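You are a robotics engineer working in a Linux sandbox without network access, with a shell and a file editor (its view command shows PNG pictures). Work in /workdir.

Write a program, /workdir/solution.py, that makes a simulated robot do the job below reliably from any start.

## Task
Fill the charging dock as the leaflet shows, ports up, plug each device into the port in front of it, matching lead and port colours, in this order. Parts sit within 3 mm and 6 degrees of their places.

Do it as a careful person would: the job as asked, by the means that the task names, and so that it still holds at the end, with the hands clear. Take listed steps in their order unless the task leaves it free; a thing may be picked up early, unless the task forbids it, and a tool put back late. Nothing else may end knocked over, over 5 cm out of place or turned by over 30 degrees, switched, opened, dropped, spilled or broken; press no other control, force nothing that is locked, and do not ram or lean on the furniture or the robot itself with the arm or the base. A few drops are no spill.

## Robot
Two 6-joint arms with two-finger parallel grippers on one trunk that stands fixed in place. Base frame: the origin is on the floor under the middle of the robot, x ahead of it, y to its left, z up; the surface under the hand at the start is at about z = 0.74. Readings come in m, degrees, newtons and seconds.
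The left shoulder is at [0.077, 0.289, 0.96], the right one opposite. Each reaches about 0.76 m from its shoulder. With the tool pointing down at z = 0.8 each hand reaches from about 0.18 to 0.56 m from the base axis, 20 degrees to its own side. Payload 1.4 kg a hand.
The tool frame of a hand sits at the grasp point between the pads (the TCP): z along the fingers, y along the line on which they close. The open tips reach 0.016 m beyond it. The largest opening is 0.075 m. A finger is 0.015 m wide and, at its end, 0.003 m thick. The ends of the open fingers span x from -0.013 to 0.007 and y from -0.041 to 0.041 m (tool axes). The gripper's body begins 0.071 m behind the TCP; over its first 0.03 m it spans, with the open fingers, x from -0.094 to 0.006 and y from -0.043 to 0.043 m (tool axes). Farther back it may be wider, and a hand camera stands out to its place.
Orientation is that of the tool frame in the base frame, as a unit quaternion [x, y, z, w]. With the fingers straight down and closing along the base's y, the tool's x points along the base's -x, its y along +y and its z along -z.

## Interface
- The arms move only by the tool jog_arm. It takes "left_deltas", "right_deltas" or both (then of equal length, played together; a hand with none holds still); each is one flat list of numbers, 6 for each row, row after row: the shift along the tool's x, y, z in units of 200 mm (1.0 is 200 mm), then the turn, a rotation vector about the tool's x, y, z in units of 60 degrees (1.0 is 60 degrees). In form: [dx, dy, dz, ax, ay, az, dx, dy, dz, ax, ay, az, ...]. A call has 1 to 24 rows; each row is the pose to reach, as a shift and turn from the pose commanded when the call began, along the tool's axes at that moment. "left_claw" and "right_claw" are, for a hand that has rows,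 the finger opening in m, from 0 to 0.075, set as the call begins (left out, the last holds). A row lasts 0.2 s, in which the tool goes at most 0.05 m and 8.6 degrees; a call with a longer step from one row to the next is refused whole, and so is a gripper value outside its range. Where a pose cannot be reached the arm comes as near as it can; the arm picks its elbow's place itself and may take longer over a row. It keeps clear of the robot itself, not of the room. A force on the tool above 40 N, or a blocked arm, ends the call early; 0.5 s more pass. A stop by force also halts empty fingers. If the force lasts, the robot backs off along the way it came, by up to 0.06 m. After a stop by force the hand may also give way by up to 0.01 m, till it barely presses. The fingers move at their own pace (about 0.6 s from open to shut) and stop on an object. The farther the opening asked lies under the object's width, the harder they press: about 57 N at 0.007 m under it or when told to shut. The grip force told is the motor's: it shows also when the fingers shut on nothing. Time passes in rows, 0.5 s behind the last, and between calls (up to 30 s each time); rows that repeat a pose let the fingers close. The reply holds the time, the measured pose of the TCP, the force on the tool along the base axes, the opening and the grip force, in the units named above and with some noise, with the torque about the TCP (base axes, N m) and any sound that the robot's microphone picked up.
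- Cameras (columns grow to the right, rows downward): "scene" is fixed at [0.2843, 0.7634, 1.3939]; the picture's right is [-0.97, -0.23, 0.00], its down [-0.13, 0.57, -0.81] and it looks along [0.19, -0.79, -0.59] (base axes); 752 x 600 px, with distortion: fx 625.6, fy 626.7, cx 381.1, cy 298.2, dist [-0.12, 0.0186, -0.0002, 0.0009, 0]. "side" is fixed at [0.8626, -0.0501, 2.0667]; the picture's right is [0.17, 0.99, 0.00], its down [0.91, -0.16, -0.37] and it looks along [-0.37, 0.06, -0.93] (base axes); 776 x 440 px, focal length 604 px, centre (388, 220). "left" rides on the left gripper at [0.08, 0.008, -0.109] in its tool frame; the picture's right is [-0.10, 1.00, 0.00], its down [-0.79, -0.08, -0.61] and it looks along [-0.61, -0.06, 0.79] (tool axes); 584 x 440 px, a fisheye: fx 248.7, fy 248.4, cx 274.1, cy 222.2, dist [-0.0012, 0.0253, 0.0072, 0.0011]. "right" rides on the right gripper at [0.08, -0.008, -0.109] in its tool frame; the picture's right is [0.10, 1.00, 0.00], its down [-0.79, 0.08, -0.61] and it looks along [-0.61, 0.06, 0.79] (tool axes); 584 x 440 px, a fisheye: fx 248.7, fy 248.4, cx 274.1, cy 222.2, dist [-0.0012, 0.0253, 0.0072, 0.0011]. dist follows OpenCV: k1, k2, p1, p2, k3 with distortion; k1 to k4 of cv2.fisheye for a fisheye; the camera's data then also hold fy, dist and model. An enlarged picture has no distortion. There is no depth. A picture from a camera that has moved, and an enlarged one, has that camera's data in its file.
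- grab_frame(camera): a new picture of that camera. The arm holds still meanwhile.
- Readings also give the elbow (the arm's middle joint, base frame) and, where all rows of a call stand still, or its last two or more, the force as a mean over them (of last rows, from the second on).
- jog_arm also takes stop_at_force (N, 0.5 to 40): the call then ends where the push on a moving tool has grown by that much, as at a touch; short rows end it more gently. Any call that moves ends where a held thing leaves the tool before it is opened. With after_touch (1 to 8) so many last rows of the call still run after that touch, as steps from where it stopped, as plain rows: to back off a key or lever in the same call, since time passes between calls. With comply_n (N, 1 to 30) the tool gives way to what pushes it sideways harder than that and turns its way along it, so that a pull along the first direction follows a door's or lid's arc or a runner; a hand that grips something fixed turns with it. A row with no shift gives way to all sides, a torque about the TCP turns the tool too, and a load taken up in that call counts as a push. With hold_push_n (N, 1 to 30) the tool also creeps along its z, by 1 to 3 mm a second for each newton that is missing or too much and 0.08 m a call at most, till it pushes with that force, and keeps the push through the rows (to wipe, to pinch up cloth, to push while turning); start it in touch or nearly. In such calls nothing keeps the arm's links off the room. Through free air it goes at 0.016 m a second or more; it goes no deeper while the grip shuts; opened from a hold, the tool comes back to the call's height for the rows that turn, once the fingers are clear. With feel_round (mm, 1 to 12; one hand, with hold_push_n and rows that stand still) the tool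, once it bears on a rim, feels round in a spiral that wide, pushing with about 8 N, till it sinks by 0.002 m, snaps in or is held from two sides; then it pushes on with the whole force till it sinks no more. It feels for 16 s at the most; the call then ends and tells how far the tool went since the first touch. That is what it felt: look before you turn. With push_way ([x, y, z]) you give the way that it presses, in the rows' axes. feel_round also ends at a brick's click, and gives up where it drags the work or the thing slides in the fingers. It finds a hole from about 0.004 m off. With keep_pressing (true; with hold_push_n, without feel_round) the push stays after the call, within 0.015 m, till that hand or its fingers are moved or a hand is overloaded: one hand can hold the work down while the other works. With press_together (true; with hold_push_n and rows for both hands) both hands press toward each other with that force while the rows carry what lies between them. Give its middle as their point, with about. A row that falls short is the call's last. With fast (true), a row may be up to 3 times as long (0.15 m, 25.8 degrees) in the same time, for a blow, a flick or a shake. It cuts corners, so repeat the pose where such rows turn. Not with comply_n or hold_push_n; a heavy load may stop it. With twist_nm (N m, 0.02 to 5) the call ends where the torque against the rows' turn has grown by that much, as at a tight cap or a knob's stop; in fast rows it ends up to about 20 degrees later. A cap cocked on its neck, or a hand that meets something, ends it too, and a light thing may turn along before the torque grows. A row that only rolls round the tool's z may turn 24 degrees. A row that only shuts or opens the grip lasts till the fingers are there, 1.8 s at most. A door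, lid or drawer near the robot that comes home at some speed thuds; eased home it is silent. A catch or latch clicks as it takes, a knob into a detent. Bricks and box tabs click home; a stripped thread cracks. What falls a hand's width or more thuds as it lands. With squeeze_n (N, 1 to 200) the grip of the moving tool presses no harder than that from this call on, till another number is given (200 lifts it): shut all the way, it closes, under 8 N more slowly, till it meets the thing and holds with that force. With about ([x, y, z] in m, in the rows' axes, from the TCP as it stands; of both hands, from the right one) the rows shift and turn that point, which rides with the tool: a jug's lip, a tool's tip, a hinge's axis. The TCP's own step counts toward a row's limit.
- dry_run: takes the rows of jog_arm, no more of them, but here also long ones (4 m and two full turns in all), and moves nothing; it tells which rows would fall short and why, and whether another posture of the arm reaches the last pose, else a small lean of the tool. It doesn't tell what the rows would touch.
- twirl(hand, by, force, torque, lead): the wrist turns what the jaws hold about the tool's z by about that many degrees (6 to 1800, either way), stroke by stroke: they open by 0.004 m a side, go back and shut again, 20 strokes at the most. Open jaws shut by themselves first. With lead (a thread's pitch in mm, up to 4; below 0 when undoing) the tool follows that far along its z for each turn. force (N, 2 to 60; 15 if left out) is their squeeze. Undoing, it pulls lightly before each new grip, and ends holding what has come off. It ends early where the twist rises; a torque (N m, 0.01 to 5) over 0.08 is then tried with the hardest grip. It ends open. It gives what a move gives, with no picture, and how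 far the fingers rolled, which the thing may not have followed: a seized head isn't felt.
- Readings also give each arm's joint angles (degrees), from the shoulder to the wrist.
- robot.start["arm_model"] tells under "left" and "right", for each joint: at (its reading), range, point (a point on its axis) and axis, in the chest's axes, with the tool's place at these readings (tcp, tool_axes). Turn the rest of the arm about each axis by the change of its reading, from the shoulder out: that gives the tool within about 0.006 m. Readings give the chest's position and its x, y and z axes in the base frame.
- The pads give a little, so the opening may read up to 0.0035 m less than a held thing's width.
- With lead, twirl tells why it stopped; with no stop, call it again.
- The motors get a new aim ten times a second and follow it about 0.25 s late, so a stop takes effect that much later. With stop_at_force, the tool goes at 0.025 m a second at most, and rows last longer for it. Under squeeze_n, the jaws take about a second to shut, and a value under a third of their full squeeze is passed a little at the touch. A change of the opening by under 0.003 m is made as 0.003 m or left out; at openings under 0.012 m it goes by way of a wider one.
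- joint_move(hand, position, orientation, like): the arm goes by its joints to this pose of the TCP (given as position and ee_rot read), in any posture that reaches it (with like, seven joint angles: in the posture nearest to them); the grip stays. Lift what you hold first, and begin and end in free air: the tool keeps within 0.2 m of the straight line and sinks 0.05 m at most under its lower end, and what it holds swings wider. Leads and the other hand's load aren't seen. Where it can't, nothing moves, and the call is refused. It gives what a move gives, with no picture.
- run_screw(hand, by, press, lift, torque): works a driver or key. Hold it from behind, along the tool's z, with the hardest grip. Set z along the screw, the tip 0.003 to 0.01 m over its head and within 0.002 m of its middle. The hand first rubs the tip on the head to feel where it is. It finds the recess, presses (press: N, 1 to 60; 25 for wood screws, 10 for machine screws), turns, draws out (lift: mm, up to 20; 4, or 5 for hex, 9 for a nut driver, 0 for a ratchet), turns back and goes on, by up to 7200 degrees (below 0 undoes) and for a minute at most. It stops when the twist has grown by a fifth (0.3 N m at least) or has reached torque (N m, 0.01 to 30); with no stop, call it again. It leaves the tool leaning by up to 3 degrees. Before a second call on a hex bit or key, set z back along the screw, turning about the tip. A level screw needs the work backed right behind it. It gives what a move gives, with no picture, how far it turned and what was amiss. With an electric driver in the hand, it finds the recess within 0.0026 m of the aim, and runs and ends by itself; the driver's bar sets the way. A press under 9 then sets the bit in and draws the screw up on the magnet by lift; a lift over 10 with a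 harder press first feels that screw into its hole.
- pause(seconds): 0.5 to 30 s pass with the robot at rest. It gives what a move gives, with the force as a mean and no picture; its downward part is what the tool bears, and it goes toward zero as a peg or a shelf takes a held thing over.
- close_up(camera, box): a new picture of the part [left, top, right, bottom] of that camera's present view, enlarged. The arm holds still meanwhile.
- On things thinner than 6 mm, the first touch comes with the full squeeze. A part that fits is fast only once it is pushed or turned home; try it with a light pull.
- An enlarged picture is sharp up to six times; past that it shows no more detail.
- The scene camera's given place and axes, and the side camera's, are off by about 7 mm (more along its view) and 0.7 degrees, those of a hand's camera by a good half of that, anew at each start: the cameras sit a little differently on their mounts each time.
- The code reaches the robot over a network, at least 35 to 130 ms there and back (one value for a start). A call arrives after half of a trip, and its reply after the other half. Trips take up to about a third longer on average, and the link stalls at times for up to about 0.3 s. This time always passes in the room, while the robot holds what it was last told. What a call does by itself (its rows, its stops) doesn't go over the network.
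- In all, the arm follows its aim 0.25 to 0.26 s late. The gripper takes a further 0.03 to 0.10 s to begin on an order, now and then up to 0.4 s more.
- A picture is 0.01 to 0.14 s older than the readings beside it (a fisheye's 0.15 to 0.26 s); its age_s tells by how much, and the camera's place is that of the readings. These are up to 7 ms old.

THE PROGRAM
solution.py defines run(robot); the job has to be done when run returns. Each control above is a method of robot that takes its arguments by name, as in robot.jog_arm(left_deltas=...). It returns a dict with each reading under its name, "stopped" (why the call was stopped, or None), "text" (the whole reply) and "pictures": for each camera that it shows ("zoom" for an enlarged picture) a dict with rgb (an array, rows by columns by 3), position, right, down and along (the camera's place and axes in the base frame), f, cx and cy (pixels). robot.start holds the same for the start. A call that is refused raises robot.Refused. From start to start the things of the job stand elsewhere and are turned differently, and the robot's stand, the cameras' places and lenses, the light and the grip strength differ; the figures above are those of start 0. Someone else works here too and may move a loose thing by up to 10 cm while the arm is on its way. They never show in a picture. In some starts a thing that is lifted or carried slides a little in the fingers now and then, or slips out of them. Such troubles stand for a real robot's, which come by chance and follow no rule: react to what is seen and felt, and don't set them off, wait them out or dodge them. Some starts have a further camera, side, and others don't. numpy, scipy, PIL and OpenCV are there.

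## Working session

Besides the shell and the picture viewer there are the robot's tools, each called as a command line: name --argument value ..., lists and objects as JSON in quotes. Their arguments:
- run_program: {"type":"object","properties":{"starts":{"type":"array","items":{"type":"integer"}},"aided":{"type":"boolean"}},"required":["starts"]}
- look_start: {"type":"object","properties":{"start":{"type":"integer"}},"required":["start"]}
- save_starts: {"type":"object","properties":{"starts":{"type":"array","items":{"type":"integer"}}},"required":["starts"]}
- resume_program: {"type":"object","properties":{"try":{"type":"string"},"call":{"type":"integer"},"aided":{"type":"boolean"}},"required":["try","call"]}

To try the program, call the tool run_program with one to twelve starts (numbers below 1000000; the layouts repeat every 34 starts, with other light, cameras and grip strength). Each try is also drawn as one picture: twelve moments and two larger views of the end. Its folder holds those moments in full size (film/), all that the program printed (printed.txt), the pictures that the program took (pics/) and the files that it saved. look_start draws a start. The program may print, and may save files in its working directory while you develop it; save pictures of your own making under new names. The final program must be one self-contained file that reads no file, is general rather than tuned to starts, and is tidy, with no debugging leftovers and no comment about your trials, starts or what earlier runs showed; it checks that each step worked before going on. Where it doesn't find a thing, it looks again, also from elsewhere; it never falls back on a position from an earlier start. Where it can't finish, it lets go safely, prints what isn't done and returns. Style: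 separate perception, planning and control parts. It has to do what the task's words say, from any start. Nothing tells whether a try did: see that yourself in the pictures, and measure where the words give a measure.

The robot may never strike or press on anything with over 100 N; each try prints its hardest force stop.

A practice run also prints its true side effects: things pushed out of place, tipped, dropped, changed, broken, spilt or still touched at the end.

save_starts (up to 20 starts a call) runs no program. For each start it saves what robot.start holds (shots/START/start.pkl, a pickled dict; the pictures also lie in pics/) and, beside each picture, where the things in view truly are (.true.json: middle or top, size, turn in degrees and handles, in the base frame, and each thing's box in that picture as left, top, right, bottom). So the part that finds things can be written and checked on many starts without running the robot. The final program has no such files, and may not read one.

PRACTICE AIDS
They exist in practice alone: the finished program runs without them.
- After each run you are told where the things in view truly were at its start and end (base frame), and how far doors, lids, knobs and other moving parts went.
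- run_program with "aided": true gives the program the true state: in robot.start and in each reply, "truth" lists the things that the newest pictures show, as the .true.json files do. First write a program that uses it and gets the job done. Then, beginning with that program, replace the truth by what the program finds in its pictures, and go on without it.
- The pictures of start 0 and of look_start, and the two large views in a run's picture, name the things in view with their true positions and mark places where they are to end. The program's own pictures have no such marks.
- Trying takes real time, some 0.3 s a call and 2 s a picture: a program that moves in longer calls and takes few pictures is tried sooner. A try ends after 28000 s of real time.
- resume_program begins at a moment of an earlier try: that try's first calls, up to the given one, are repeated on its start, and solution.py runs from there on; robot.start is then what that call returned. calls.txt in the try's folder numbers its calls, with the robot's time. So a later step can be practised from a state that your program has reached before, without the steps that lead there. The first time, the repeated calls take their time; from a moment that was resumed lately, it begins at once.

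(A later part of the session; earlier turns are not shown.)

run_program --starts '[55,56,57,59,60,63,64,65,66,67,68,69]'

```text
start 55: the program ran to its end; ended at 2188 s after 1117 calls; force stops 3, the hardest at 44 N; side effects: none; picture: runs/029_start55/film.png
truly, at the start (base frame, m): dock divider middle [0.526, 0.387, 0.775], turned -112.0 degrees; dock divider middle [0.512, 0.354, 0.775], turned -112.0 degrees; dock divider middle [0.499, 0.32, 0.775], turned -112.0 degrees; dock divider middle [0.485, 0.287, 0.775], turned -112.0 degrees; dock divider middle [0.471, 0.254, 0.775], turned -112.0 degrees; small phone middle [0.457, 0.221, 0.807], turned -112.0 degrees; big battery pack middle [0.606, 0.01, 0.792], turned -64.0 degrees; slim battery pack middle [0.353, 0.081, 0.786], turned -106.0 degrees; pocket speaker middle [0.618, 0.314, 0.78], turned -125.0 degrees; short red lead middle [0.391, -0.355, 0.742]; wide red plug middle [0.388, -0.253, 0.744], turned -9.0 degrees; narrow red plug middle [0.425, -0.261, 0.744], turned -9.0 degrees; short white lead middle [0.637, -0.314, 0.742]; wide white plug middle [0.633, -0.213, 0.744], turned -9.0 degrees; narrow white plug middle [0.67, -0.22, 0.744], turned -9.0 degrees; short blue lead middle [0.44, -0.238, 0.743]
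truly, at the end (base frame, m): dock divider middle [0.502, -0.112, 0.79], turned -90.0 degrees; dock divider middle [0.502, 0.0, 0.79], turned -90.0 degrees; dock divider middle [0.502, -0.056, 0.79], turned -90.0 degrees; dock divider middle [0.502, 0.055, 0.79], turned -90.0 degrees; dock divider middle [0.502, 0.112, 0.79], turned 90.0 degrees; small phone middle [0.503, 0.083, 0.816], turned -90.0 degrees; big battery pack middle [0.503, 0.029, 0.806], turned -90.0 degrees; slim battery pack middle [0.502, -0.028, 0.8], turned -88.0 degrees; pocket speaker middle [0.502, -0.084, 0.794], turned -89.0 degrees; short red lead middle [0.499, 0.115, 0.86]; wide red plug middle [0.432, 0.084, 0.785], turned 90.0 degrees; narrow red plug middle [0.503, 0.084, 0.888], turned 89.0 degrees; short white lead middle [0.501, 0.046, 0.861]; wide white plug middle [0.432, 0.028, 0.785], turned 89.0 degrees; narrow white plug middle [0.503, 0.029, 0.868], turned 90.0 degrees; short blue lead middle [0.465, -0.016, 0.839]
9.2] set()
[1109]   press 10 [ 1.54 -2.32 -4.74 -0.74 -0.34 -0.08] [-2.7  2.2 11.6] {'snap'}
[1112]   down [-0.79 -0.82  0.64 -0.31  0.58  0.2 ] [-2.5  3.  -1.2] True
[1117] The dock is filled and every device is plugged in.
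[1117] real 3994 cpu 389

start 56: the program ran to its end; ended at 2938 s after 1447 calls; force stops 0; side effects: none; picture: runs/029_start56/film.png
truly, at the start (base frame, m): dock divider middle [0.526, 0.25, 0.775], turned -84.0 degrees; dock divider middle [0.53, 0.214, 0.775], turned -84.0 degrees; dock divider middle [0.534, 0.178, 0.775], turned -84.0 degrees; dock divider middle [0.537, 0.143, 0.775], turned -84.0 degrees; dock divider middle [0.541, 0.107, 0.775], turned -84.0 degrees; small phone middle [0.545, 0.071, 0.807], turned -84.0 degrees; big battery pack middle [0.335, -0.021, 0.792], turned -141.0 degrees; slim battery pack middle [0.618, 0.31, 0.786], turned -131.0 degrees; pocket speaker middle [0.366, 0.063, 0.78], turned 75.0 degrees; short red lead middle [0.279, -0.409, 0.742]; wide red plug middle [0.32, -0.316, 0.744], turned -35.0 degrees; narrow red plug middle [0.35, -0.339, 0.744], turned -35.0 degrees; short white lead middle [0.586, -0.305, 0.745]; wide white plug middle [0.598, -0.203, 0.744], turned -21.0 degrees; narrow white plug middle [0.633, -0.218, 0.744], turned -21.0 degrees; short blue lead middle [0.442, -0.409, 0.742]
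truly, at the end (base frame, m): dock divider middle [0.502, -0.044, 0.79], turned -90.0 degrees; dock divider middle [0.502, -0.099, 0.79], turned -90.0 degrees; dock divider middle [0.502, -0.155, 0.79], turned -90.0 degrees; dock divider middle [0.502, -0.213, 0.79], turned -90.0 degrees; dock divider middle [0.502, 0.013, 0.79], turned -90.0 degrees; small phone middle [0.502, -0.02, 0.816], turned -90.0 degrees; big battery pack middle [0.503, -0.072, 0.806], turned 90.0 degrees; slim battery pack middle [0.502, -0.128, 0.8], turned -89.0 degrees; pocket speaker middle [0.502, -0.185, 0.794], turned 90.0 degrees; short red lead middle [0.443, 0.047, 0.821]; wide red plug middle [0.432, -0.016, 0.785], turned 90.0 degrees; narrow red plug middle [0.489, -0.004, 0.791], turned -174.0 degrees; short white lead middle [0.479, -0.024, 0.86]; wide white plug middle [0.432, -0.072, 0.785], turned 89.0 degrees; narrow white plug middle [0.503, -0.072, 0.868], turned 90.0 degrees; short blue lead middle [0.479, -0.095, 0.862]
bot.jog_arm(**{f"{self.name}_deltas": deltas}, **options)
  File "solution.py", line 3127, in call
    if _tm.time()-_T0>_LIMIT: raise KeyboardInterrupt
                              ^^^^^^^^^^^^^^^^^^^^^^^
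KeyboardInterrupt
[1447] real 5431 cpu 748

start 57: the program ran to its end; ended at 2677 s after 1195 calls; force stops 0; side effects: cd yellow lead a is still touched; cd yellow lead is still touched; picture: runs/029_start57/film.png
truly, at the start (base frame, m): dock divider middle [0.433, 0.25, 0.775], turned -102.0 degrees; dock divider middle [0.426, 0.215, 0.775], turned -102.0 degrees; dock divider middle [0.418, 0.179, 0.775], turned -102.0 degrees; dock divider middle [0.411, 0.144, 0.775], turned -102.0 degrees; dock divider middle [0.403, 0.109, 0.775], turned -102.0 degrees; small phone middle [0.395, 0.074, 0.807], turned -102.0 degrees; big battery pack middle [0.53, 0.074, 0.792], turned -175.0 degrees; slim battery pack middle [0.567, 0.219, 0.786], turned -125.0 degrees; pocket speaker middle [0.512, 0.377, 0.78], turned 79.0 degrees; short red lead middle [0.341, -0.413, 0.755]; wide red plug middle [0.343, -0.313, 0.748], turned -53.0 degrees; narrow red plug middle [0.387, -0.327, 0.747], turned 61.0 degrees; short white lead middle [0.625, -0.425, 0.742]; wide white plug middle [0.619, -0.323, 0.744], turned -8.0 degrees; narrow white plug middle [0.657, -0.33, 0.744], turned -8.0 degrees; short blue lead middle [0.45, -0.401, 0.742]
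truly, at the end (base frame, m): dock divider middle [0.502, -0.155, 0.79], turned -90.0 degrees; dock divider middle [0.502, -0.044, 0.79], turned -90.0 degrees; dock divider middle [0.502, -0.1, 0.79], turned -90.0 degrees; dock divider middle [0.502, -0.212, 0.79], turned -90.0 degrees; dock divider middle [0.502, 0.011, 0.79], turned -90.0 degrees; small phone middle [0.501, -0.016, 0.816], turned -90.0 degrees; big battery pack middle [0.502, -0.072, 0.806], turned -91.0 degrees; slim battery pack middle [0.503, -0.129, 0.8], turned -90.0 degrees; pocket speaker middle [0.502, -0.184, 0.794], turned -90.0 degrees; short red lead middle [0.475, 0.001, 0.85]; wide red plug middle [0.432, -0.016, 0.785], turned 89.0 degrees; narrow red plug middle [0.502, -0.016, 0.888], turned 93.0 degrees; short white lead middle [0.371, -0.053, 0.782]; wide white plug middle [0.432, -0.072, 0.785], turned 90.0 degrees; narrow white plug middle [0.322, -0.096, 0.754], turned -72.0 degrees; short blue lead middle [0.461, -0.089, 0.844]
bot.jog_arm(**{f"{self.name}_deltas": deltas}, **options)
  File "solution.py", line 3127, in call
    if _tm.time()-_T0>_LIMIT: raise KeyboardInterrupt
                              ^^^^^^^^^^^^^^^^^^^^^^^
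KeyboardInterrupt
[1195] real 5403 cpu 755

start 59: the program ran to its end; ended at 1858 s after 928 calls; force stops 0; side effects: none; picture: runs/029_start59/film.png
truly, at the start (base frame, m): dock divider middle [0.39, 0.295, 0.775], turned -110.0 degrees; dock divider middle [0.378, 0.261, 0.775], turned -110.0 degrees; dock divider middle [0.366, 0.228, 0.775], turned -110.0 degrees; dock divider middle [0.353, 0.194, 0.775], turned -110.0 degrees; dock divider middle [0.341, 0.16, 0.775], turned -110.0 degrees; small phone middle [0.329, 0.126, 0.807], turned -110.0 degrees; big battery pack middle [0.501, 0.384, 0.792], turned 16.0 degrees; slim battery pack middle [0.546, 0.113, 0.786], turned 86.0 degrees; pocket speaker middle [0.586, 0.018, 0.78], turned 102.0 degrees; short red lead middle [0.312, -0.371, 0.742]; wide red plug middle [0.313, -0.269, 0.744], turned -11.0 degrees; narrow red plug middle [0.35, -0.278, 0.744], turned -11.0 degrees; short white lead middle [0.691, -0.322, 0.742]; wide white plug middle [0.665, -0.224, 0.744], turned 4.0 degrees; narrow white plug middle [0.703, -0.223, 0.744], turned 4.0 degrees; short blue lead middle [0.547, -0.291, 0.742]
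truly, at the end (base frame, m): dock divider middle [0.502, -0.106, 0.79], turned -90.0 degrees; dock divider middle [0.502, -0.05, 0.79], turned -90.0 degrees; dock divider middle [0.502, 0.007, 0.79], turned -90.0 degrees; dock divider middle [0.502, -0.162, 0.79], turned -90.0 degrees; dock divider middle [0.502, 0.062, 0.79], turned -90.0 degrees; small phone middle [0.502, 0.034, 0.816], turned -90.0 degrees; big battery pack middle [0.502, -0.022, 0.806], turned 90.0 degrees; slim battery pack middle [0.502, -0.078, 0.8], turned 90.0 degrees; pocket speaker middle [0.502, -0.134, 0.794], turned 91.0 degrees; short red lead middle [0.473, 0.023, 0.852]; wide red plug middle [0.432, 0.034, 0.785], turned -89.0 degrees; narrow red plug middle [0.502, 0.034, 0.888], turned -91.0 degrees; short white lead middle [0.486, 0.024, 0.87]; wide white plug middle [0.432, -0.022, 0.785], turned -91.0 degrees; narrow white plug middle [0.502, -0.022, 0.868], turned 92.0 degrees; short blue lead middle [0.478, -0.036, 0.861]
.3  5.1] set()
[920]   press 10 [ 1.55  1.66 -2.19  0.46 -0.61  0.02] [ 0.7 -0.1 10.9] {'snap'}
[923]   down [-0.05 -0.95  0.63 -0.45 -0.14 -0.1 ] [ 4.3 -1.5  1.4] True
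[928] The dock is filled and every device is plugged in.
[928] real 3530 cpu 331

start 60: the program ran to its end; ended at 2586 s after 1154 calls; force stops 1, the hardest at 42 N; side effects: none; picture: runs/029_start60/film.png
truly, at the start (base frame, m): dock divider middle [0.407, 0.253, 0.775], turned -74.0 degrees; dock divider middle [0.417, 0.218, 0.775], turned -74.0 degrees; dock divider middle [0.427, 0.183, 0.775], turned -74.0 degrees; dock divider middle [0.437, 0.149, 0.775], turned -74.0 degrees; dock divider middle [0.447, 0.114, 0.775], turned -74.0 degrees; small phone middle [0.457, 0.08, 0.807], turned -74.0 degrees; big battery pack middle [0.267, -0.113, 0.792], turned 31.0 degrees; slim battery pack middle [0.586, 0.238, 0.786], turned -93.0 degrees; pocket speaker middle [0.62, 0.312, 0.78], turned -100.0 degrees; short red lead middle [0.378, -0.388, 0.742]; wide red plug middle [0.35, -0.29, 0.744], turned 5.0 degrees; narrow red plug middle [0.388, -0.288, 0.744], turned 5.0 degrees; short white lead middle [0.7, -0.455, 0.742]; wide white plug middle [0.638, -0.374, 0.744], turned 27.0 degrees; narrow white plug middle [0.673, -0.359, 0.744], turned 26.0 degrees; short blue lead middle [0.554, -0.344, 0.742]
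truly, at the end (base frame, m): dock divider middle [0.502, -0.094, 0.79], turned -90.0 degrees; dock divider middle [0.502, -0.151, 0.79], turned -90.0 degrees; dock divider middle [0.502, -0.206, 0.79], turned -90.0 degrees; dock divider middle [0.502, -0.262, 0.79], turned -90.0 degrees; dock divider middle [0.502, -0.038, 0.79], turned -90.0 degrees; small phone middle [0.502, -0.066, 0.816], turned -90.0 degrees; big battery pack middle [0.501, -0.123, 0.806], turned -90.0 degrees; slim battery pack middle [0.501, -0.179, 0.8], turned 90.0 degrees; pocket speaker middle [0.502, -0.235, 0.794], turned 90.0 degrees; short red lead middle [0.51, -0.048, 0.861]; wide red plug middle [0.432, -0.066, 0.785], turned 90.0 degrees; narrow red plug middle [0.502, -0.066, 0.888], turned 92.0 degrees; short white lead middle [0.48, -0.081, 0.874]; wide white plug middle [0.432, -0.122, 0.785], turned 89.0 degrees; narrow white plug middle [0.501, -0.123, 0.868], turned 90.0 degrees; short blue lead middle [0.468, -0.222, 0.844]
 was stopped: out of reach
[1147]   examine 6.7 [np.float64(0.25), np.float64(0.22)] [-0.28  0.32  0.76  0.02  0.64 -0.35]
[1147] ASIDE narrow yellow plug 1.3 [ 328.33 -396.76  746.45]
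[1154] Not in place: narrow yellow plug
[1154] real 5284 cpu 856

start 63: the program ran to its end; ended at 2234 s after 1096 calls; force stops 2, the hardest at 42 N; side effects: none; picture: runs/029_start63/film.png
truly, at the start (base frame, m): dock divider middle [0.45, 0.291, 0.775], turned -93.0 degrees; dock divider middle [0.448, 0.255, 0.775], turned -93.0 degrees; dock divider middle [0.447, 0.219, 0.775], turned -93.0 degrees; dock divider middle [0.445, 0.183, 0.775], turned -93.0 degrees; dock divider middle [0.443, 0.148, 0.775], turned -93.0 degrees; small phone middle [0.441, 0.112, 0.807], turned -93.0 degrees; big battery pack middle [0.309, -0.041, 0.792], turned 179.0 degrees; slim battery pack middle [0.562, -0.104, 0.786], turned 157.0 degrees; pocket speaker middle [0.528, 0.189, 0.78], turned 21.0 degrees; short red lead middle [0.398, -0.386, 0.742]; wide red plug middle [0.352, -0.296, 0.744], turned 16.0 degrees; narrow red plug middle [0.389, -0.286, 0.744], turned 16.0 degrees; short white lead middle [0.669, -0.324, 0.742]; wide white plug middle [0.622, -0.234, 0.744], turned 17.0 degrees; narrow white plug middle [0.658, -0.224, 0.744], turned 17.0 degrees; short blue lead middle [0.552, -0.352, 0.746]
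truly, at the end (base frame, m): dock divider middle [0.502, -0.045, 0.79], turned -90.0 degrees; dock divider middle [0.502, -0.099, 0.79], turned -90.0 degrees; dock divider middle [0.502, -0.155, 0.79], turned -90.0 degrees; dock divider middle [0.502, -0.211, 0.79], turned -90.0 degrees; dock divider middle [0.502, 0.012, 0.79], turned -90.0 degrees; small phone middle [0.501, -0.013, 0.816], turned -90.0 degrees; big battery pack middle [0.502, -0.072, 0.806], turned 90.0 degrees; slim battery pack middle [0.501, -0.128, 0.8], turned 90.0 degrees; pocket speaker middle [0.502, -0.183, 0.794], turned -90.0 degrees; short red lead middle [0.492, 0.024, 0.863]; wide red plug middle [0.432, -0.016, 0.785], turned 90.0 degrees; narrow red plug middle [0.501, -0.008, 0.888], turned 93.0 degrees; short white lead middle [0.482, -0.048, 0.872]; wide white plug middle [0.432, -0.072, 0.785], turned 89.0 degrees; narrow white plug middle [0.502, -0.072, 0.868], turned -90.0 degrees; short blue lead middle [0.448, -0.087, 0.848]
5.8] set()
[1089]   press 15 [-1.17 -1.02 -3.52 -0.52  0.66  0.11] [ 3.1  1.1 21.2] {'snap'}
[1092]   down [ 0.1   0.87  0.08 -0.08  0.32  0.25] [-7.2 -2.8 -1.5] True
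[1096] The dock is filled and every device is plugged in.
[1096] real 4320 cpu 438

start 64: the program ran to its end; ended at 2761 s after 1380 calls; force stops 0; side effects: cd yellow lead is still touched; picture: runs/029_start64/film.png
truly, at the start (base frame, m): dock divider middle [0.459, 0.394, 0.775], turned -88.0 degrees; dock divider middle [0.46, 0.358, 0.775], turned -88.0 degrees; dock divider middle [0.461, 0.322, 0.775], turned -88.0 degrees; dock divider middle [0.463, 0.286, 0.775], turned -88.0 degrees; dock divider middle [0.464, 0.25, 0.775], turned -88.0 degrees; small phone middle [0.465, 0.214, 0.807], turned -88.0 degrees; big battery pack middle [0.36, 0.116, 0.792], turned 42.0 degrees; slim battery pack middle [0.56, 0.412, 0.786], turned 171.0 degrees; pocket speaker middle [0.611, 0.358, 0.78], turned -28.0 degrees; short red lead middle [0.364, -0.235, 0.742]; wide red plug middle [0.3, -0.156, 0.744], turned 28.0 degrees; narrow red plug middle [0.334, -0.139, 0.744], turned 28.0 degrees; short white lead middle [0.622, -0.28, 0.742]; wide white plug middle [0.657, -0.184, 0.744], turned -30.0 degrees; narrow white plug middle [0.689, -0.205, 0.744], turned -31.0 degrees; short blue lead middle [0.436, -0.302, 0.742]
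truly, at the end (base frame, m): dock divider middle [0.502, -0.112, 0.79], turned -90.0 degrees; dock divider middle [0.502, -0.057, 0.79], turned -90.0 degrees; dock divider middle [0.502, 0.0, 0.79], turned -90.0 degrees; dock divider middle [0.502, 0.055, 0.79], turned -90.0 degrees; dock divider middle [0.502, 0.112, 0.79], turned 90.0 degrees; small phone middle [0.502, 0.085, 0.816], turned -90.0 degrees; big battery pack middle [0.502, 0.028, 0.806], turned 90.0 degrees; slim battery pack middle [0.502, -0.028, 0.8], turned 91.0 degrees; pocket speaker middle [0.502, -0.084, 0.794], turned -90.0 degrees; short red lead middle [0.483, 0.083, 0.846]; wide red plug middle [0.432, 0.084, 0.785], turned 91.0 degrees; narrow red plug middle [0.502, 0.084, 0.888], turned -90.0 degrees; short white lead middle [0.48, -0.004, 0.847]; wide white plug middle [0.432, 0.028, 0.785], turned 90.0 degrees; narrow white plug middle [0.502, 0.029, 0.868], turned -87.0 degrees; short blue lead middle [0.471, 0.014, 0.869]
bot.jog_arm(**{f"{self.name}_deltas": deltas}, **options)
  File "solution.py", line 3127, in call
    if _tm.time()-_T0>_LIMIT: raise KeyboardInterrupt
                              ^^^^^^^^^^^^^^^^^^^^^^^
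KeyboardInterrupt
[1380] real 5402 cpu 625

start 65: the program ran to its end; ended at 2629 s after 1244 calls; force stops 1, the hardest at 60 N; side effects: none; picture: runs/029_start65/film.png
truly, at the start (base frame, m): dock divider middle [0.432, 0.251, 0.775], turned -84.0 degrees; dock divider middle [0.435, 0.216, 0.775], turned -84.0 degrees; dock divider middle [0.439, 0.18, 0.775], turned -84.0 degrees; dock divider middle [0.442, 0.144, 0.775], turned -84.0 degrees; dock divider middle [0.446, 0.108, 0.775], turned -84.0 degrees; small phone middle [0.449, 0.072, 0.807], turned -84.0 degrees; big battery pack middle [0.249, -0.036, 0.792], turned 8.0 degrees; slim battery pack middle [0.348, -0.175, 0.786], turned 93.0 degrees; pocket speaker middle [0.553, 0.143, 0.78], turned -173.0 degrees; short red lead middle [0.309, -0.398, 0.742]; wide red plug middle [0.331, -0.299, 0.744], turned -23.0 degrees; narrow red plug middle [0.365, -0.316, 0.744], turned -24.0 degrees; short white lead middle [0.693, -0.384, 0.742]; wide white plug middle [0.727, -0.289, 0.744], turned -30.0 degrees; narrow white plug middle [0.759, -0.309, 0.744], turned -30.0 degrees; short blue lead middle [0.509, -0.485, 0.742]
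truly, at the end (base frame, m): dock divider middle [0.502, -0.149, 0.79], turned -90.0 degrees; dock divider middle [0.502, -0.094, 0.79], turned -90.0 degrees; dock divider middle [0.502, -0.206, 0.79], turned -90.0 degrees; dock divider middle [0.502, -0.263, 0.79], turned -90.0 degrees; dock divider middle [0.502, -0.037, 0.79], turned -90.0 degrees; small phone middle [0.503, -0.063, 0.816], turned -90.0 degrees; big battery pack middle [0.502, -0.122, 0.806], turned -89.0 degrees; slim battery pack middle [0.502, -0.178, 0.8], turned 90.0 degrees; pocket speaker middle [0.502, -0.235, 0.794], turned 89.0 degrees; short red lead middle [0.485, -0.121, 0.861]; wide red plug middle [0.432, -0.067, 0.788], turned -90.0 degrees; narrow red plug middle [0.503, -0.057, 0.888], turned 89.0 degrees; short white lead middle [0.453, -0.079, 0.841]; wide white plug middle [0.432, -0.123, 0.785], turned -90.0 degrees; narrow white plug middle [0.502, -0.122, 0.868], turned -87.0 degrees; short blue lead middle [0.453, -0.212, 0.836]
6.8] set()
[1237]   press 10 [-0.85 -0.1  -1.55  0.08  0.03  0.04] [-1.1  0.3 10.1] {'snap'}
[1240]   down [ 0.2   0.01  0.15  0.08 -0.08  0.04] [ 0.   0.7 -0.2] True
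[1244] The dock is filled and every device is plugged in.
[1244] real 4864 cpu 581

start 66: the program ran to its end; ended at 2552 s after 1303 calls; force stops 0; side effects: cd blue lead c is still touched; cd blue lead is still touched; picture: runs/029_start66/film.png
truly, at the start (base frame, m): dock divider middle [0.529, 0.271, 0.775], turned -90.0 degrees; dock divider middle [0.529, 0.235, 0.775], turned -90.0 degrees; dock divider middle [0.529, 0.199, 0.775], turned -90.0 degrees; dock divider middle [0.528, 0.163, 0.775], turned -90.0 degrees; dock divider middle [0.528, 0.127, 0.775], turned -90.0 degrees; small phone middle [0.528, 0.091, 0.807], turned -90.0 degrees; big battery pack middle [0.588, 0.021, 0.792], turned 84.0 degrees; slim battery pack middle [0.592, -0.082, 0.786], turned 135.0 degrees; pocket speaker middle [0.373, 0.043, 0.78], turned -57.0 degrees; short red lead middle [0.411, -0.319, 0.742]; wide red plug middle [0.353, -0.236, 0.744], turned 24.0 degrees; narrow red plug middle [0.388, -0.221, 0.744], turned 24.0 degrees; short white lead middle [0.705, -0.364, 0.742]; wide white plug middle [0.704, -0.262, 0.744], turned -10.0 degrees; narrow white plug middle [0.741, -0.27, 0.744], turned -10.0 degrees; short blue lead middle [0.552, -0.352, 0.742]
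truly, at the end (base frame, m): dock divider middle [0.502, -0.212, 0.79], turned -90.0 degrees; dock divider middle [0.502, -0.155, 0.79], turned -90.0 degrees; dock divider middle [0.502, -0.043, 0.79], turned -90.0 degrees; dock divider middle [0.502, -0.101, 0.79], turned -90.0 degrees; dock divider middle [0.502, 0.012, 0.79], turned -90.0 degrees; small phone middle [0.502, -0.013, 0.816], turned -90.0 degrees; big battery pack middle [0.484, -0.089, 0.826], turned 90.0 degrees; slim battery pack middle [0.501, -0.128, 0.8], turned 90.0 degrees; pocket speaker middle [0.502, -0.184, 0.794], turned -90.0 degrees; short red lead middle [0.465, 0.033, 0.872]; wide red plug middle [0.432, -0.016, 0.785], turned 91.0 degrees; narrow red plug middle [0.502, -0.008, 0.888], turned 89.0 degrees; short white lead middle [0.389, -0.11, 0.773]; wide white plug middle [0.432, -0.072, 0.785], turned -91.0 degrees; narrow white plug middle [0.396, -0.087, 0.746], turned -149.0 degrees; short blue lead middle [0.378, -0.065, 0.883]
bot.jog_arm(**{f"{self.name}_deltas": deltas}, **options)
  File "solution.py", line 3127, in call
    if _tm.time()-_T0>_LIMIT: raise KeyboardInterrupt
                              ^^^^^^^^^^^^^^^^^^^^^^^
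KeyboardInterrupt
[1303] real 5404 cpu 468

start 67: the program ran to its end; ended at 3059 s after 1536 calls; force stops 0; side effects: none; picture: runs/029_start67/film.png
truly, at the start (base frame, m): dock divider middle [0.492, 0.371, 0.775], turned -88.0 degrees; dock divider middle [0.493, 0.335, 0.775], turned -88.0 degrees; dock divider middle [0.495, 0.299, 0.775], turned -88.0 degrees; dock divider middle [0.496, 0.263, 0.775], turned -88.0 degrees; dock divider middle [0.498, 0.227, 0.775], turned -88.0 degrees; small phone middle [0.499, 0.191, 0.807], turned -88.0 degrees; big battery pack middle [0.582, 0.129, 0.792], turned -109.0 degrees; slim battery pack middle [0.331, 0.306, 0.786], turned 102.0 degrees; pocket speaker middle [0.587, 0.343, 0.78], turned -116.0 degrees; short red lead middle [0.272, -0.172, 0.742]; wide red plug middle [0.306, -0.076, 0.744], turned -30.0 degrees; narrow red plug middle [0.338, -0.096, 0.744], turned -30.0 degrees; short white lead middle [0.609, -0.222, 0.742]; wide white plug middle [0.539, -0.148, 0.744], turned 32.0 degrees; narrow white plug middle [0.572, -0.128, 0.744], turned 32.0 degrees; short blue lead middle [0.467, -0.357, 0.742]
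truly, at the end (base frame, m): dock divider middle [0.502, -0.111, 0.79], turned -90.0 degrees; dock divider middle [0.502, 0.056, 0.79], turned -90.0 degrees; dock divider middle [0.502, 0.0, 0.79], turned -90.0 degrees; dock divider middle [0.502, -0.056, 0.79], turned -91.0 degrees; dock divider middle [0.502, 0.112, 0.79], turned 90.0 degrees; small phone middle [0.502, 0.082, 0.816], turned -90.0 degrees; big battery pack middle [0.502, 0.028, 0.806], turned -91.0 degrees; slim battery pack middle [0.502, -0.028, 0.8], turned 90.0 degrees; pocket speaker middle [0.502, -0.083, 0.794], turned -90.0 degrees; short red lead middle [0.487, 0.034, 0.862]; wide red plug middle [0.432, 0.084, 0.785], turned -88.0 degrees; narrow red plug middle [0.502, 0.081, 0.888], turned -90.0 degrees; short white lead middle [0.474, 0.067, 0.866]; wide white plug middle [0.432, 0.028, 0.785], turned 91.0 degrees; narrow white plug middle [0.502, 0.028, 0.868], turned 91.0 degrees; short blue lead middle [0.477, 0.014, 0.864]
bot.jog_arm(**{f"{self.name}_deltas": deltas}, **options)
  File "solution.py", line 3127, in call
    if _tm.time()-_T0>_LIMIT: raise KeyboardInterrupt
                              ^^^^^^^^^^^^^^^^^^^^^^^
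KeyboardInterrupt
[1536] real 5401 cpu 643

start 68: the program ran to its end; ended at 2815 s after 1326 calls; force stops 2, the hardest at 44 N; side effects: cd yellow lead is still touched; picture: runs/029_start68/film.png
truly, at the start (base frame, m): dock divider middle [0.389, 0.297, 0.775], turned -97.0 degrees; dock divider middle [0.384, 0.261, 0.775], turned -97.0 degrees; dock divider middle [0.38, 0.225, 0.775], turned -97.0 degrees; dock divider middle [0.376, 0.19, 0.775], turned -97.0 degrees; dock divider middle [0.372, 0.154, 0.775], turned -97.0 degrees; small phone middle [0.368, 0.118, 0.807], turned -97.0 degrees; big battery pack middle [0.487, 0.314, 0.792], turned 104.0 degrees; slim battery pack middle [0.602, 0.2, 0.786], turned -121.0 degrees; pocket speaker middle [0.57, 0.378, 0.78], turned 93.0 degrees; short red lead middle [0.239, -0.275, 0.742]; wide red plug middle [0.268, -0.177, 0.744], turned -24.0 degrees; narrow red plug middle [0.282, -0.19, 0.744], turned -16.0 degrees; short white lead middle [0.605, -0.23, 0.742]; wide white plug middle [0.583, -0.131, 0.744], turned 2.0 degrees; narrow white plug middle [0.621, -0.131, 0.744], turned 2.0 degrees; short blue lead middle [0.341, -0.258, 0.742]
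truly, at the end (base frame, m): dock divider middle [0.502, -0.05, 0.79], turned -90.0 degrees; dock divider middle [0.502, 0.006, 0.79], turned -91.0 degrees; dock divider middle [0.502, -0.105, 0.79], turned -90.0 degrees; dock divider middle [0.502, -0.163, 0.79], turned -90.0 degrees; dock divider middle [0.502, 0.062, 0.79], turned -90.0 degrees; small phone middle [0.502, 0.034, 0.816], turned -90.0 degrees; big battery pack middle [0.503, -0.022, 0.806], turned 90.0 degrees; slim battery pack middle [0.502, -0.078, 0.8], turned -90.0 degrees; pocket speaker middle [0.502, -0.134, 0.794], turned -90.0 degrees; short red lead middle [0.516, 0.052, 0.858]; wide red plug middle [0.432, 0.034, 0.785], turned -90.0 degrees; narrow red plug middle [0.502, 0.034, 0.888], turned 91.0 degrees; short white lead middle [0.37, 0.005, 0.771]; wide white plug middle [0.432, -0.022, 0.785], turned 89.0 degrees; narrow white plug middle [0.303, -0.037, 0.745], turned -174.0 degrees; short blue lead middle [0.498, -0.057, 0.837]
bot.jog_arm(**{f"{self.name}_deltas": deltas}, **options)
  File "solution.py", line 3127, in call
    if _tm.time()-_T0>_LIMIT: raise KeyboardInterrupt
                              ^^^^^^^^^^^^^^^^^^^^^^^
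KeyboardInterrupt
[1326] real 5407 cpu 618

start 69: the program ran to its end; ended at 2798 s after 1328 calls; force stops 2, the hardest at 44 N; side effects: cd blue lead c is still touched; picture: runs/029_start69/film.png
truly, at the start (base frame, m): dock divider middle [0.443, 0.4, 0.775], turned -94.0 degrees; dock divider middle [0.44, 0.364, 0.775], turned -94.0 degrees; dock divider middle [0.438, 0.328, 0.775], turned -94.0 degrees; dock divider middle [0.436, 0.292, 0.775], turned -94.0 degrees; dock divider middle [0.433, 0.256, 0.775], turned -94.0 degrees; small phone middle [0.431, 0.22, 0.807], turned -94.0 degrees; big battery pack middle [0.583, 0.325, 0.792], turned 57.0 degrees; slim battery pack middle [0.564, -0.087, 0.786], turned 11.0 degrees; pocket speaker middle [0.407, 0.153, 0.78], turned -155.0 degrees; short red lead middle [0.326, -0.214, 0.742]; wide red plug middle [0.353, -0.116, 0.744], turned -26.0 degrees; narrow red plug middle [0.386, -0.134, 0.744], turned -26.0 degrees; short white lead middle [0.621, -0.258, 0.742]; wide white plug middle [0.66, -0.164, 0.744], turned -33.0 degrees; narrow white plug middle [0.691, -0.186, 0.744], turned -34.0 degrees; short blue lead middle [0.542, -0.244, 0.746]
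truly, at the end (base frame, m): dock divider middle [0.502, -0.112, 0.79], turned -90.0 degrees; dock divider middle [0.502, -0.055, 0.79], turned -90.0 degrees; dock divider middle [0.502, 0.0, 0.79], turned -90.0 degrees; dock divider middle [0.502, 0.056, 0.79], turned -90.0 degrees; dock divider middle [0.502, 0.112, 0.79], turned 90.0 degrees; small phone middle [0.502, 0.084, 0.816], turned -90.0 degrees; big battery pack middle [0.501, 0.027, 0.806], turned 90.0 degrees; slim battery pack middle [0.502, -0.029, 0.8], turned 90.0 degrees; pocket speaker middle [0.502, -0.084, 0.794], turned 90.0 degrees; short red lead middle [0.496, 0.118, 0.856]; wide red plug middle [0.432, 0.084, 0.785], turned 90.0 degrees; narrow red plug middle [0.502, 0.084, 0.888], turned 91.0 degrees; short white lead middle [0.492, -0.018, 0.852]; wide white plug middle [0.432, 0.028, 0.785], turned 91.0 degrees; narrow white plug middle [0.501, 0.028, 0.868], turned -90.0 degrees; short blue lead middle [0.453, 0.005, 0.821]
           ~~~~~~~~~~~~~~~~~~~^^^^^^^^^^^^^^^^^^^^^^^^^^^
  File "solution.py", line 3127, in call
    if _tm.time()-_T0>_LIMIT: raise KeyboardInterrupt
                              ^^^^^^^^^^^^^^^^^^^^^^^
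KeyboardInterrupt
[1328] real 5403 cpu 583
```

```bash
cd /workdir && cat sl.py && python3 sl.py '029*' | cut -c1-2600
```

```text
import sys,re,glob
# one line a try: the story of the leads
for d in sorted(sum((glob.glob('runs/'+a) for a in sys.argv[1:]),[])):
    out=[]; on=False
    for ln in open(d+'/out.txt'):
        m=re.match(r'\[(\d+)\]\s+(\S+)(.*)',ln)
        if not m:
            if 'Error' in ln: out.append('!'+ln.strip()[:60])
            continue
        c,w,rest=int(m[1]),m[2],re.sub(r'\s+',' ',m[3])
        if w=='spot' and not on: on=True; out.append(f'|{c}|')
        if w=='SETBACK': out.append(f'<{c}{rest[:44].replace(" the "," ")}>')
        if not on: continue
        if w=='PICK':
            t=rest.replace('[',' ').replace(']',' ').split()
            out.append(f'{c}:{t[0][0].upper()}{t[1][0]}{t[4][0].upper()}{float(t[6]):.0f}' if 'plug' in rest else f'{c}:{t[0]}')
        elif w=='PASS': out.append('pass')
        elif w in('TUG','RAKE','NOTUG','GONE','ASIDE'): out.append(w.lower())
        elif w=='down' and ('True' in rest or 'False' in rest): out.append('OK' if 'True' in rest else 'x')
        elif w in('Not','The'): out.append('END '+w+rest[:70])
        elif w=='real': out.append(f'({c} calls{rest})')
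    print(d[-7:],' '.join(out))
start55 |379| tug 416:WrL37 OK 464:NrR-37 pass OK notug <586 wide white plug is nowhere to be seen> tug 697:WwL37 OK 746:NwR-37 pass OK tug notug 846:WbL-20 pass OK 905:NbR37 x OK tug 1023:WyR37 OK 1067:NyR-37 pass OK END The dock is filled and every device is plugged in. (1117 calls 3994 cpu 389)
start56 |392| tug 434:WrL37 OK 483:NrR-37 <508 narrow red plug is not in hand as i> pass <517 narrow red plug is not in hand as i> <556 right arm was stopped: out of reach> aside notug <641 no way for narrow red plug> notug <677 no way for narrow red plug> notug <762 no way for narrow red plug> tug 817:WwR37 OK 861:NwR-37 pass OK tug 953:WbL37 OK 1000:NbR0 pass x <1054 narrow blue plug does not go in> <1068 narrow blue plug does not go in> <1083 narrow blue plug does not go in> aside 1104:NbR37 OK tug tug 1224:WyR37 OK 1269:NyR20 pass pass OK (1447 calls 5431 cpu 748)
start57 |389| tug tug notug 469:WrL0 pass <492 wide red plug is not held as planned> pass OK 546:NrR-37 pass pass pass pass pass x OK tug 722:WwR37 OK 764:NwL-20 pass <778 narrow white plug is not held as planne> pass <786 narrow white plug is not in hand as> pass <794 narrow white plug is not in hand as> aside 822:NwL-20 827:NwL-11 <840 fingers missed narrow white plug> 856:NwL-20 pass <884 narrow white plug is not in hand as> <892 narrow white plug is not in hand as> <900 narrow white plug is not in hand as> aside tug 958:WbR37 OK 1002:NbL-22 pass OK tug tug tug 1169:WyR37 (1195 calls 5403 cpu 755)
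start59 |339| tug 379:WrL-22 pass OK 438:NrL37 OK tug 525:WwL-22 pass OK 586:NwR-37 pass pass pass OK tug 705:WbR37 OK 749:NbR-37 pass OK tug 848:WyR37 OK 894:NyR23 OK END The dock is filled and every device is plugged in. (928 calls 3530 cpu 331)
start60 |375| tug 412:WrR37 OK 459:NrR-37 pass OK tug 552:WwR37 OK 597:NwR-37 pass OK tug 694:WbR20 pass OK 772:NbL-20 pass <785 left arm was stopped: stopped in row 6 > 811:NbR37 OK tug 898:WyR37 OK 947:NyR0 pass <968 no place for narrow yellow plug> <970 no place for narrow yellow plug> <972 no place for narrow yellow plug> aside 1006:NyL-48 pass <1042 narrow yellow plug is not in hand a> <1051 narrow yellow plug is not in hand a> <1060 narrow yellow plug is not in hand a> aside 1078:NyR37 <1084 right arm was stopped: stopped in row 3> 1096:NyR37 <1104 no place for narrow yellow plug> <1106 no place for narrow yellow plug> <1108 no place for narrow yellow plug> aside 1126:NyR37 <1145 right arm was stopped: out of reach> aside END Not in place: narrow yellow plug (1154 calls 5284 cpu 856)
start63 |358| tug 395:WrL37 OK 442:NrR-37 pass OK tug 545:WwR37 OK 626:NwL-41 pass x <692 narrow white plug is not in hand as> <702 right arm was stopped: out of reach> OK tug 774:WbR37 OK 821:NbR0 pass OK tug tug tug 993:WyR37 OK 1040:NyL22 pass OK END The dock is filled and every device is plugged in. (1096 calls 4320 cpu 438)
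start64 |619| tug 665:WrL37 OK 710:NrL20 OK tug tug notug 883:WwL-20 notug 901:WwL-20 notug 914:WwL-11 notug 926:WwL17 OK 988:NwR-20 pass <1003 right arm was stopped: stopped in row 5> 1020:NwL13 pass <1044 no place for narrow white plug> <1046 no place for narrow white plug> OK gone 1128:WwL37 pass <1149 right hand missed wide white plug> pass <1155 wide white plug is not in hand as i> pass pass OK tug 1257:WbL37 OK 1304:NbR-37 pass OK tug (1380 calls 5402 cpu 625)
start65 |491| tug 531:WrR0 pass OK 588:NrR-22 pass <613 right arm was stopped: stopped in row 4> OK tug 691:WwR37 OK 736:NwR0 pass OK tug tug 866:WbR37 OK 911:NbR0 913:NbR0 pass <926 narrow blue plug is not held as planned> pass <933 narrow blue plug is not in hand as > pass <939 narrow blue plug is not in hand as > aside 984:NbL-20 pass OK tug 1082:WyR37 OK 1128:NyR0 pass <1144 narrow yellow plug is not held as plann> pass <1152 narrow yellow plug is not held as plann> pass <1157 narrow yellow plug turned in finger> aside 1197:NyL-37 pass OK END The dock is filled and every device is plugged in. (1244 calls 4864 cpu 581)
start66 |488| tug 528:WrL37 OK 576:NrR-37 <603 narrow red plug does not go in> x <641 right arm was stopped: out of reach> pass <648 narrow red plug is not held as planned> aside 670:NrR37 OK tug 776:WwR0 pass OK 835:NwR-12 pass <850 narrow white plug is not held as planne> pass x <903 narrow white plug does not go in> <920 narrow white plug does not go in> <935 narrow white plug does not go in> aside 955:NwR32 <984 narrow white plug does not go in> <1001 narrow white plug does not go in> <1014 narrow white plug does not go in> aside tug 1073:WbR37 OK 1119:NbR0 pass <1147 narrow blue plug is not in hand as > x <1178 narrow blue plug is not in hand as > <1185 narrow blue plug is not in hand as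 > aside 1208:NbR0 pass pass x <1287 narrow blue plug does not go in> pass pass (1303 calls 5404 cpu 468)
start67 |402| tug 440:WrL0 pass OK 498:NrL15 OK <601 white lead is nowhere to be seen> <671 white lead is nowhere to be seen> tug 728:WwL37 OK 775:NwR-37 pass <805 narrow white plug is not in hand as> pass pass pass pass OK tug 928:WbL37 OK 976:NbR-37 pass OK tug 1066:WyR37 OK 1109:NyR-37 pass <1122 narrow yellow plug is not held as plann> x <1166 right arm was stopped: out of reach> <1168 no place for narrow yellow plug> aside <1280 yellow lead is nowhere to be seen> 1356:NyR-10 <1372 narrow yellow plug is not where it was> <1477 yellow lead is nowhere to be seen> (1536 calls 5401 cpu 643)
start68 |587| tug notug 637:WrL-22 pass OK 698:NrL24 <710 fingers missed narrow red plug> 722:NrR-37 724:NrR-20 728:NrR-49 pass OK tug 823:WwL37 OK 869:NwR-37 <897 right arm was stopped: out of reach> pass pass pass <932 narrow white plug is not in hand as> pass <938 narrow white plug is not in hand as> pass <944 narrow white plug is not in hand as> aside 962:NwL0 pass x <1017 narrow white plug is not in hand as> pass pass <1041 narrow white plug is not in hand as> pass <1052 narrow white plug is not held as planne> pass <1080 right arm was stopped: out of reach> pass <1095 left hand missed narrow white plug> pass <1102 narrow white plug is not held as planne> aside tug 1163:WbL37 OK 1211:NbR0 pass OK tug tug (1326 calls 5407 cpu 618)
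start69 |395| tug 436:WrL37 OK 485:NrR-37 pass OK <601 white lead is nowhere to be seen> tug 725:WwL37 OK 774:NwR-37 pass <786 narrow white plug is not in hand as> pass <794 narrow white plug is not in hand as> <802 narrow white plug is not in hand as> aside 823:NwR37 <836 right arm was stopped: out of reach> OK tug 919:WbL37 OK 971:NbR-37 pass pass <998 narrow blue plug is not held as planned> pass <1004 narrow blue plug is not held as planned> pass pass <1024 narrow blue plug is not in hand as > pass pass <1045 narrow blue plug is not held as planned> pass pass pass pass pass <1121 right arm was stopped: out of reach> pass pass x x x x x <1285 narrow blue plug does not go in> x x (1328 calls 5403 cpu 583)
```

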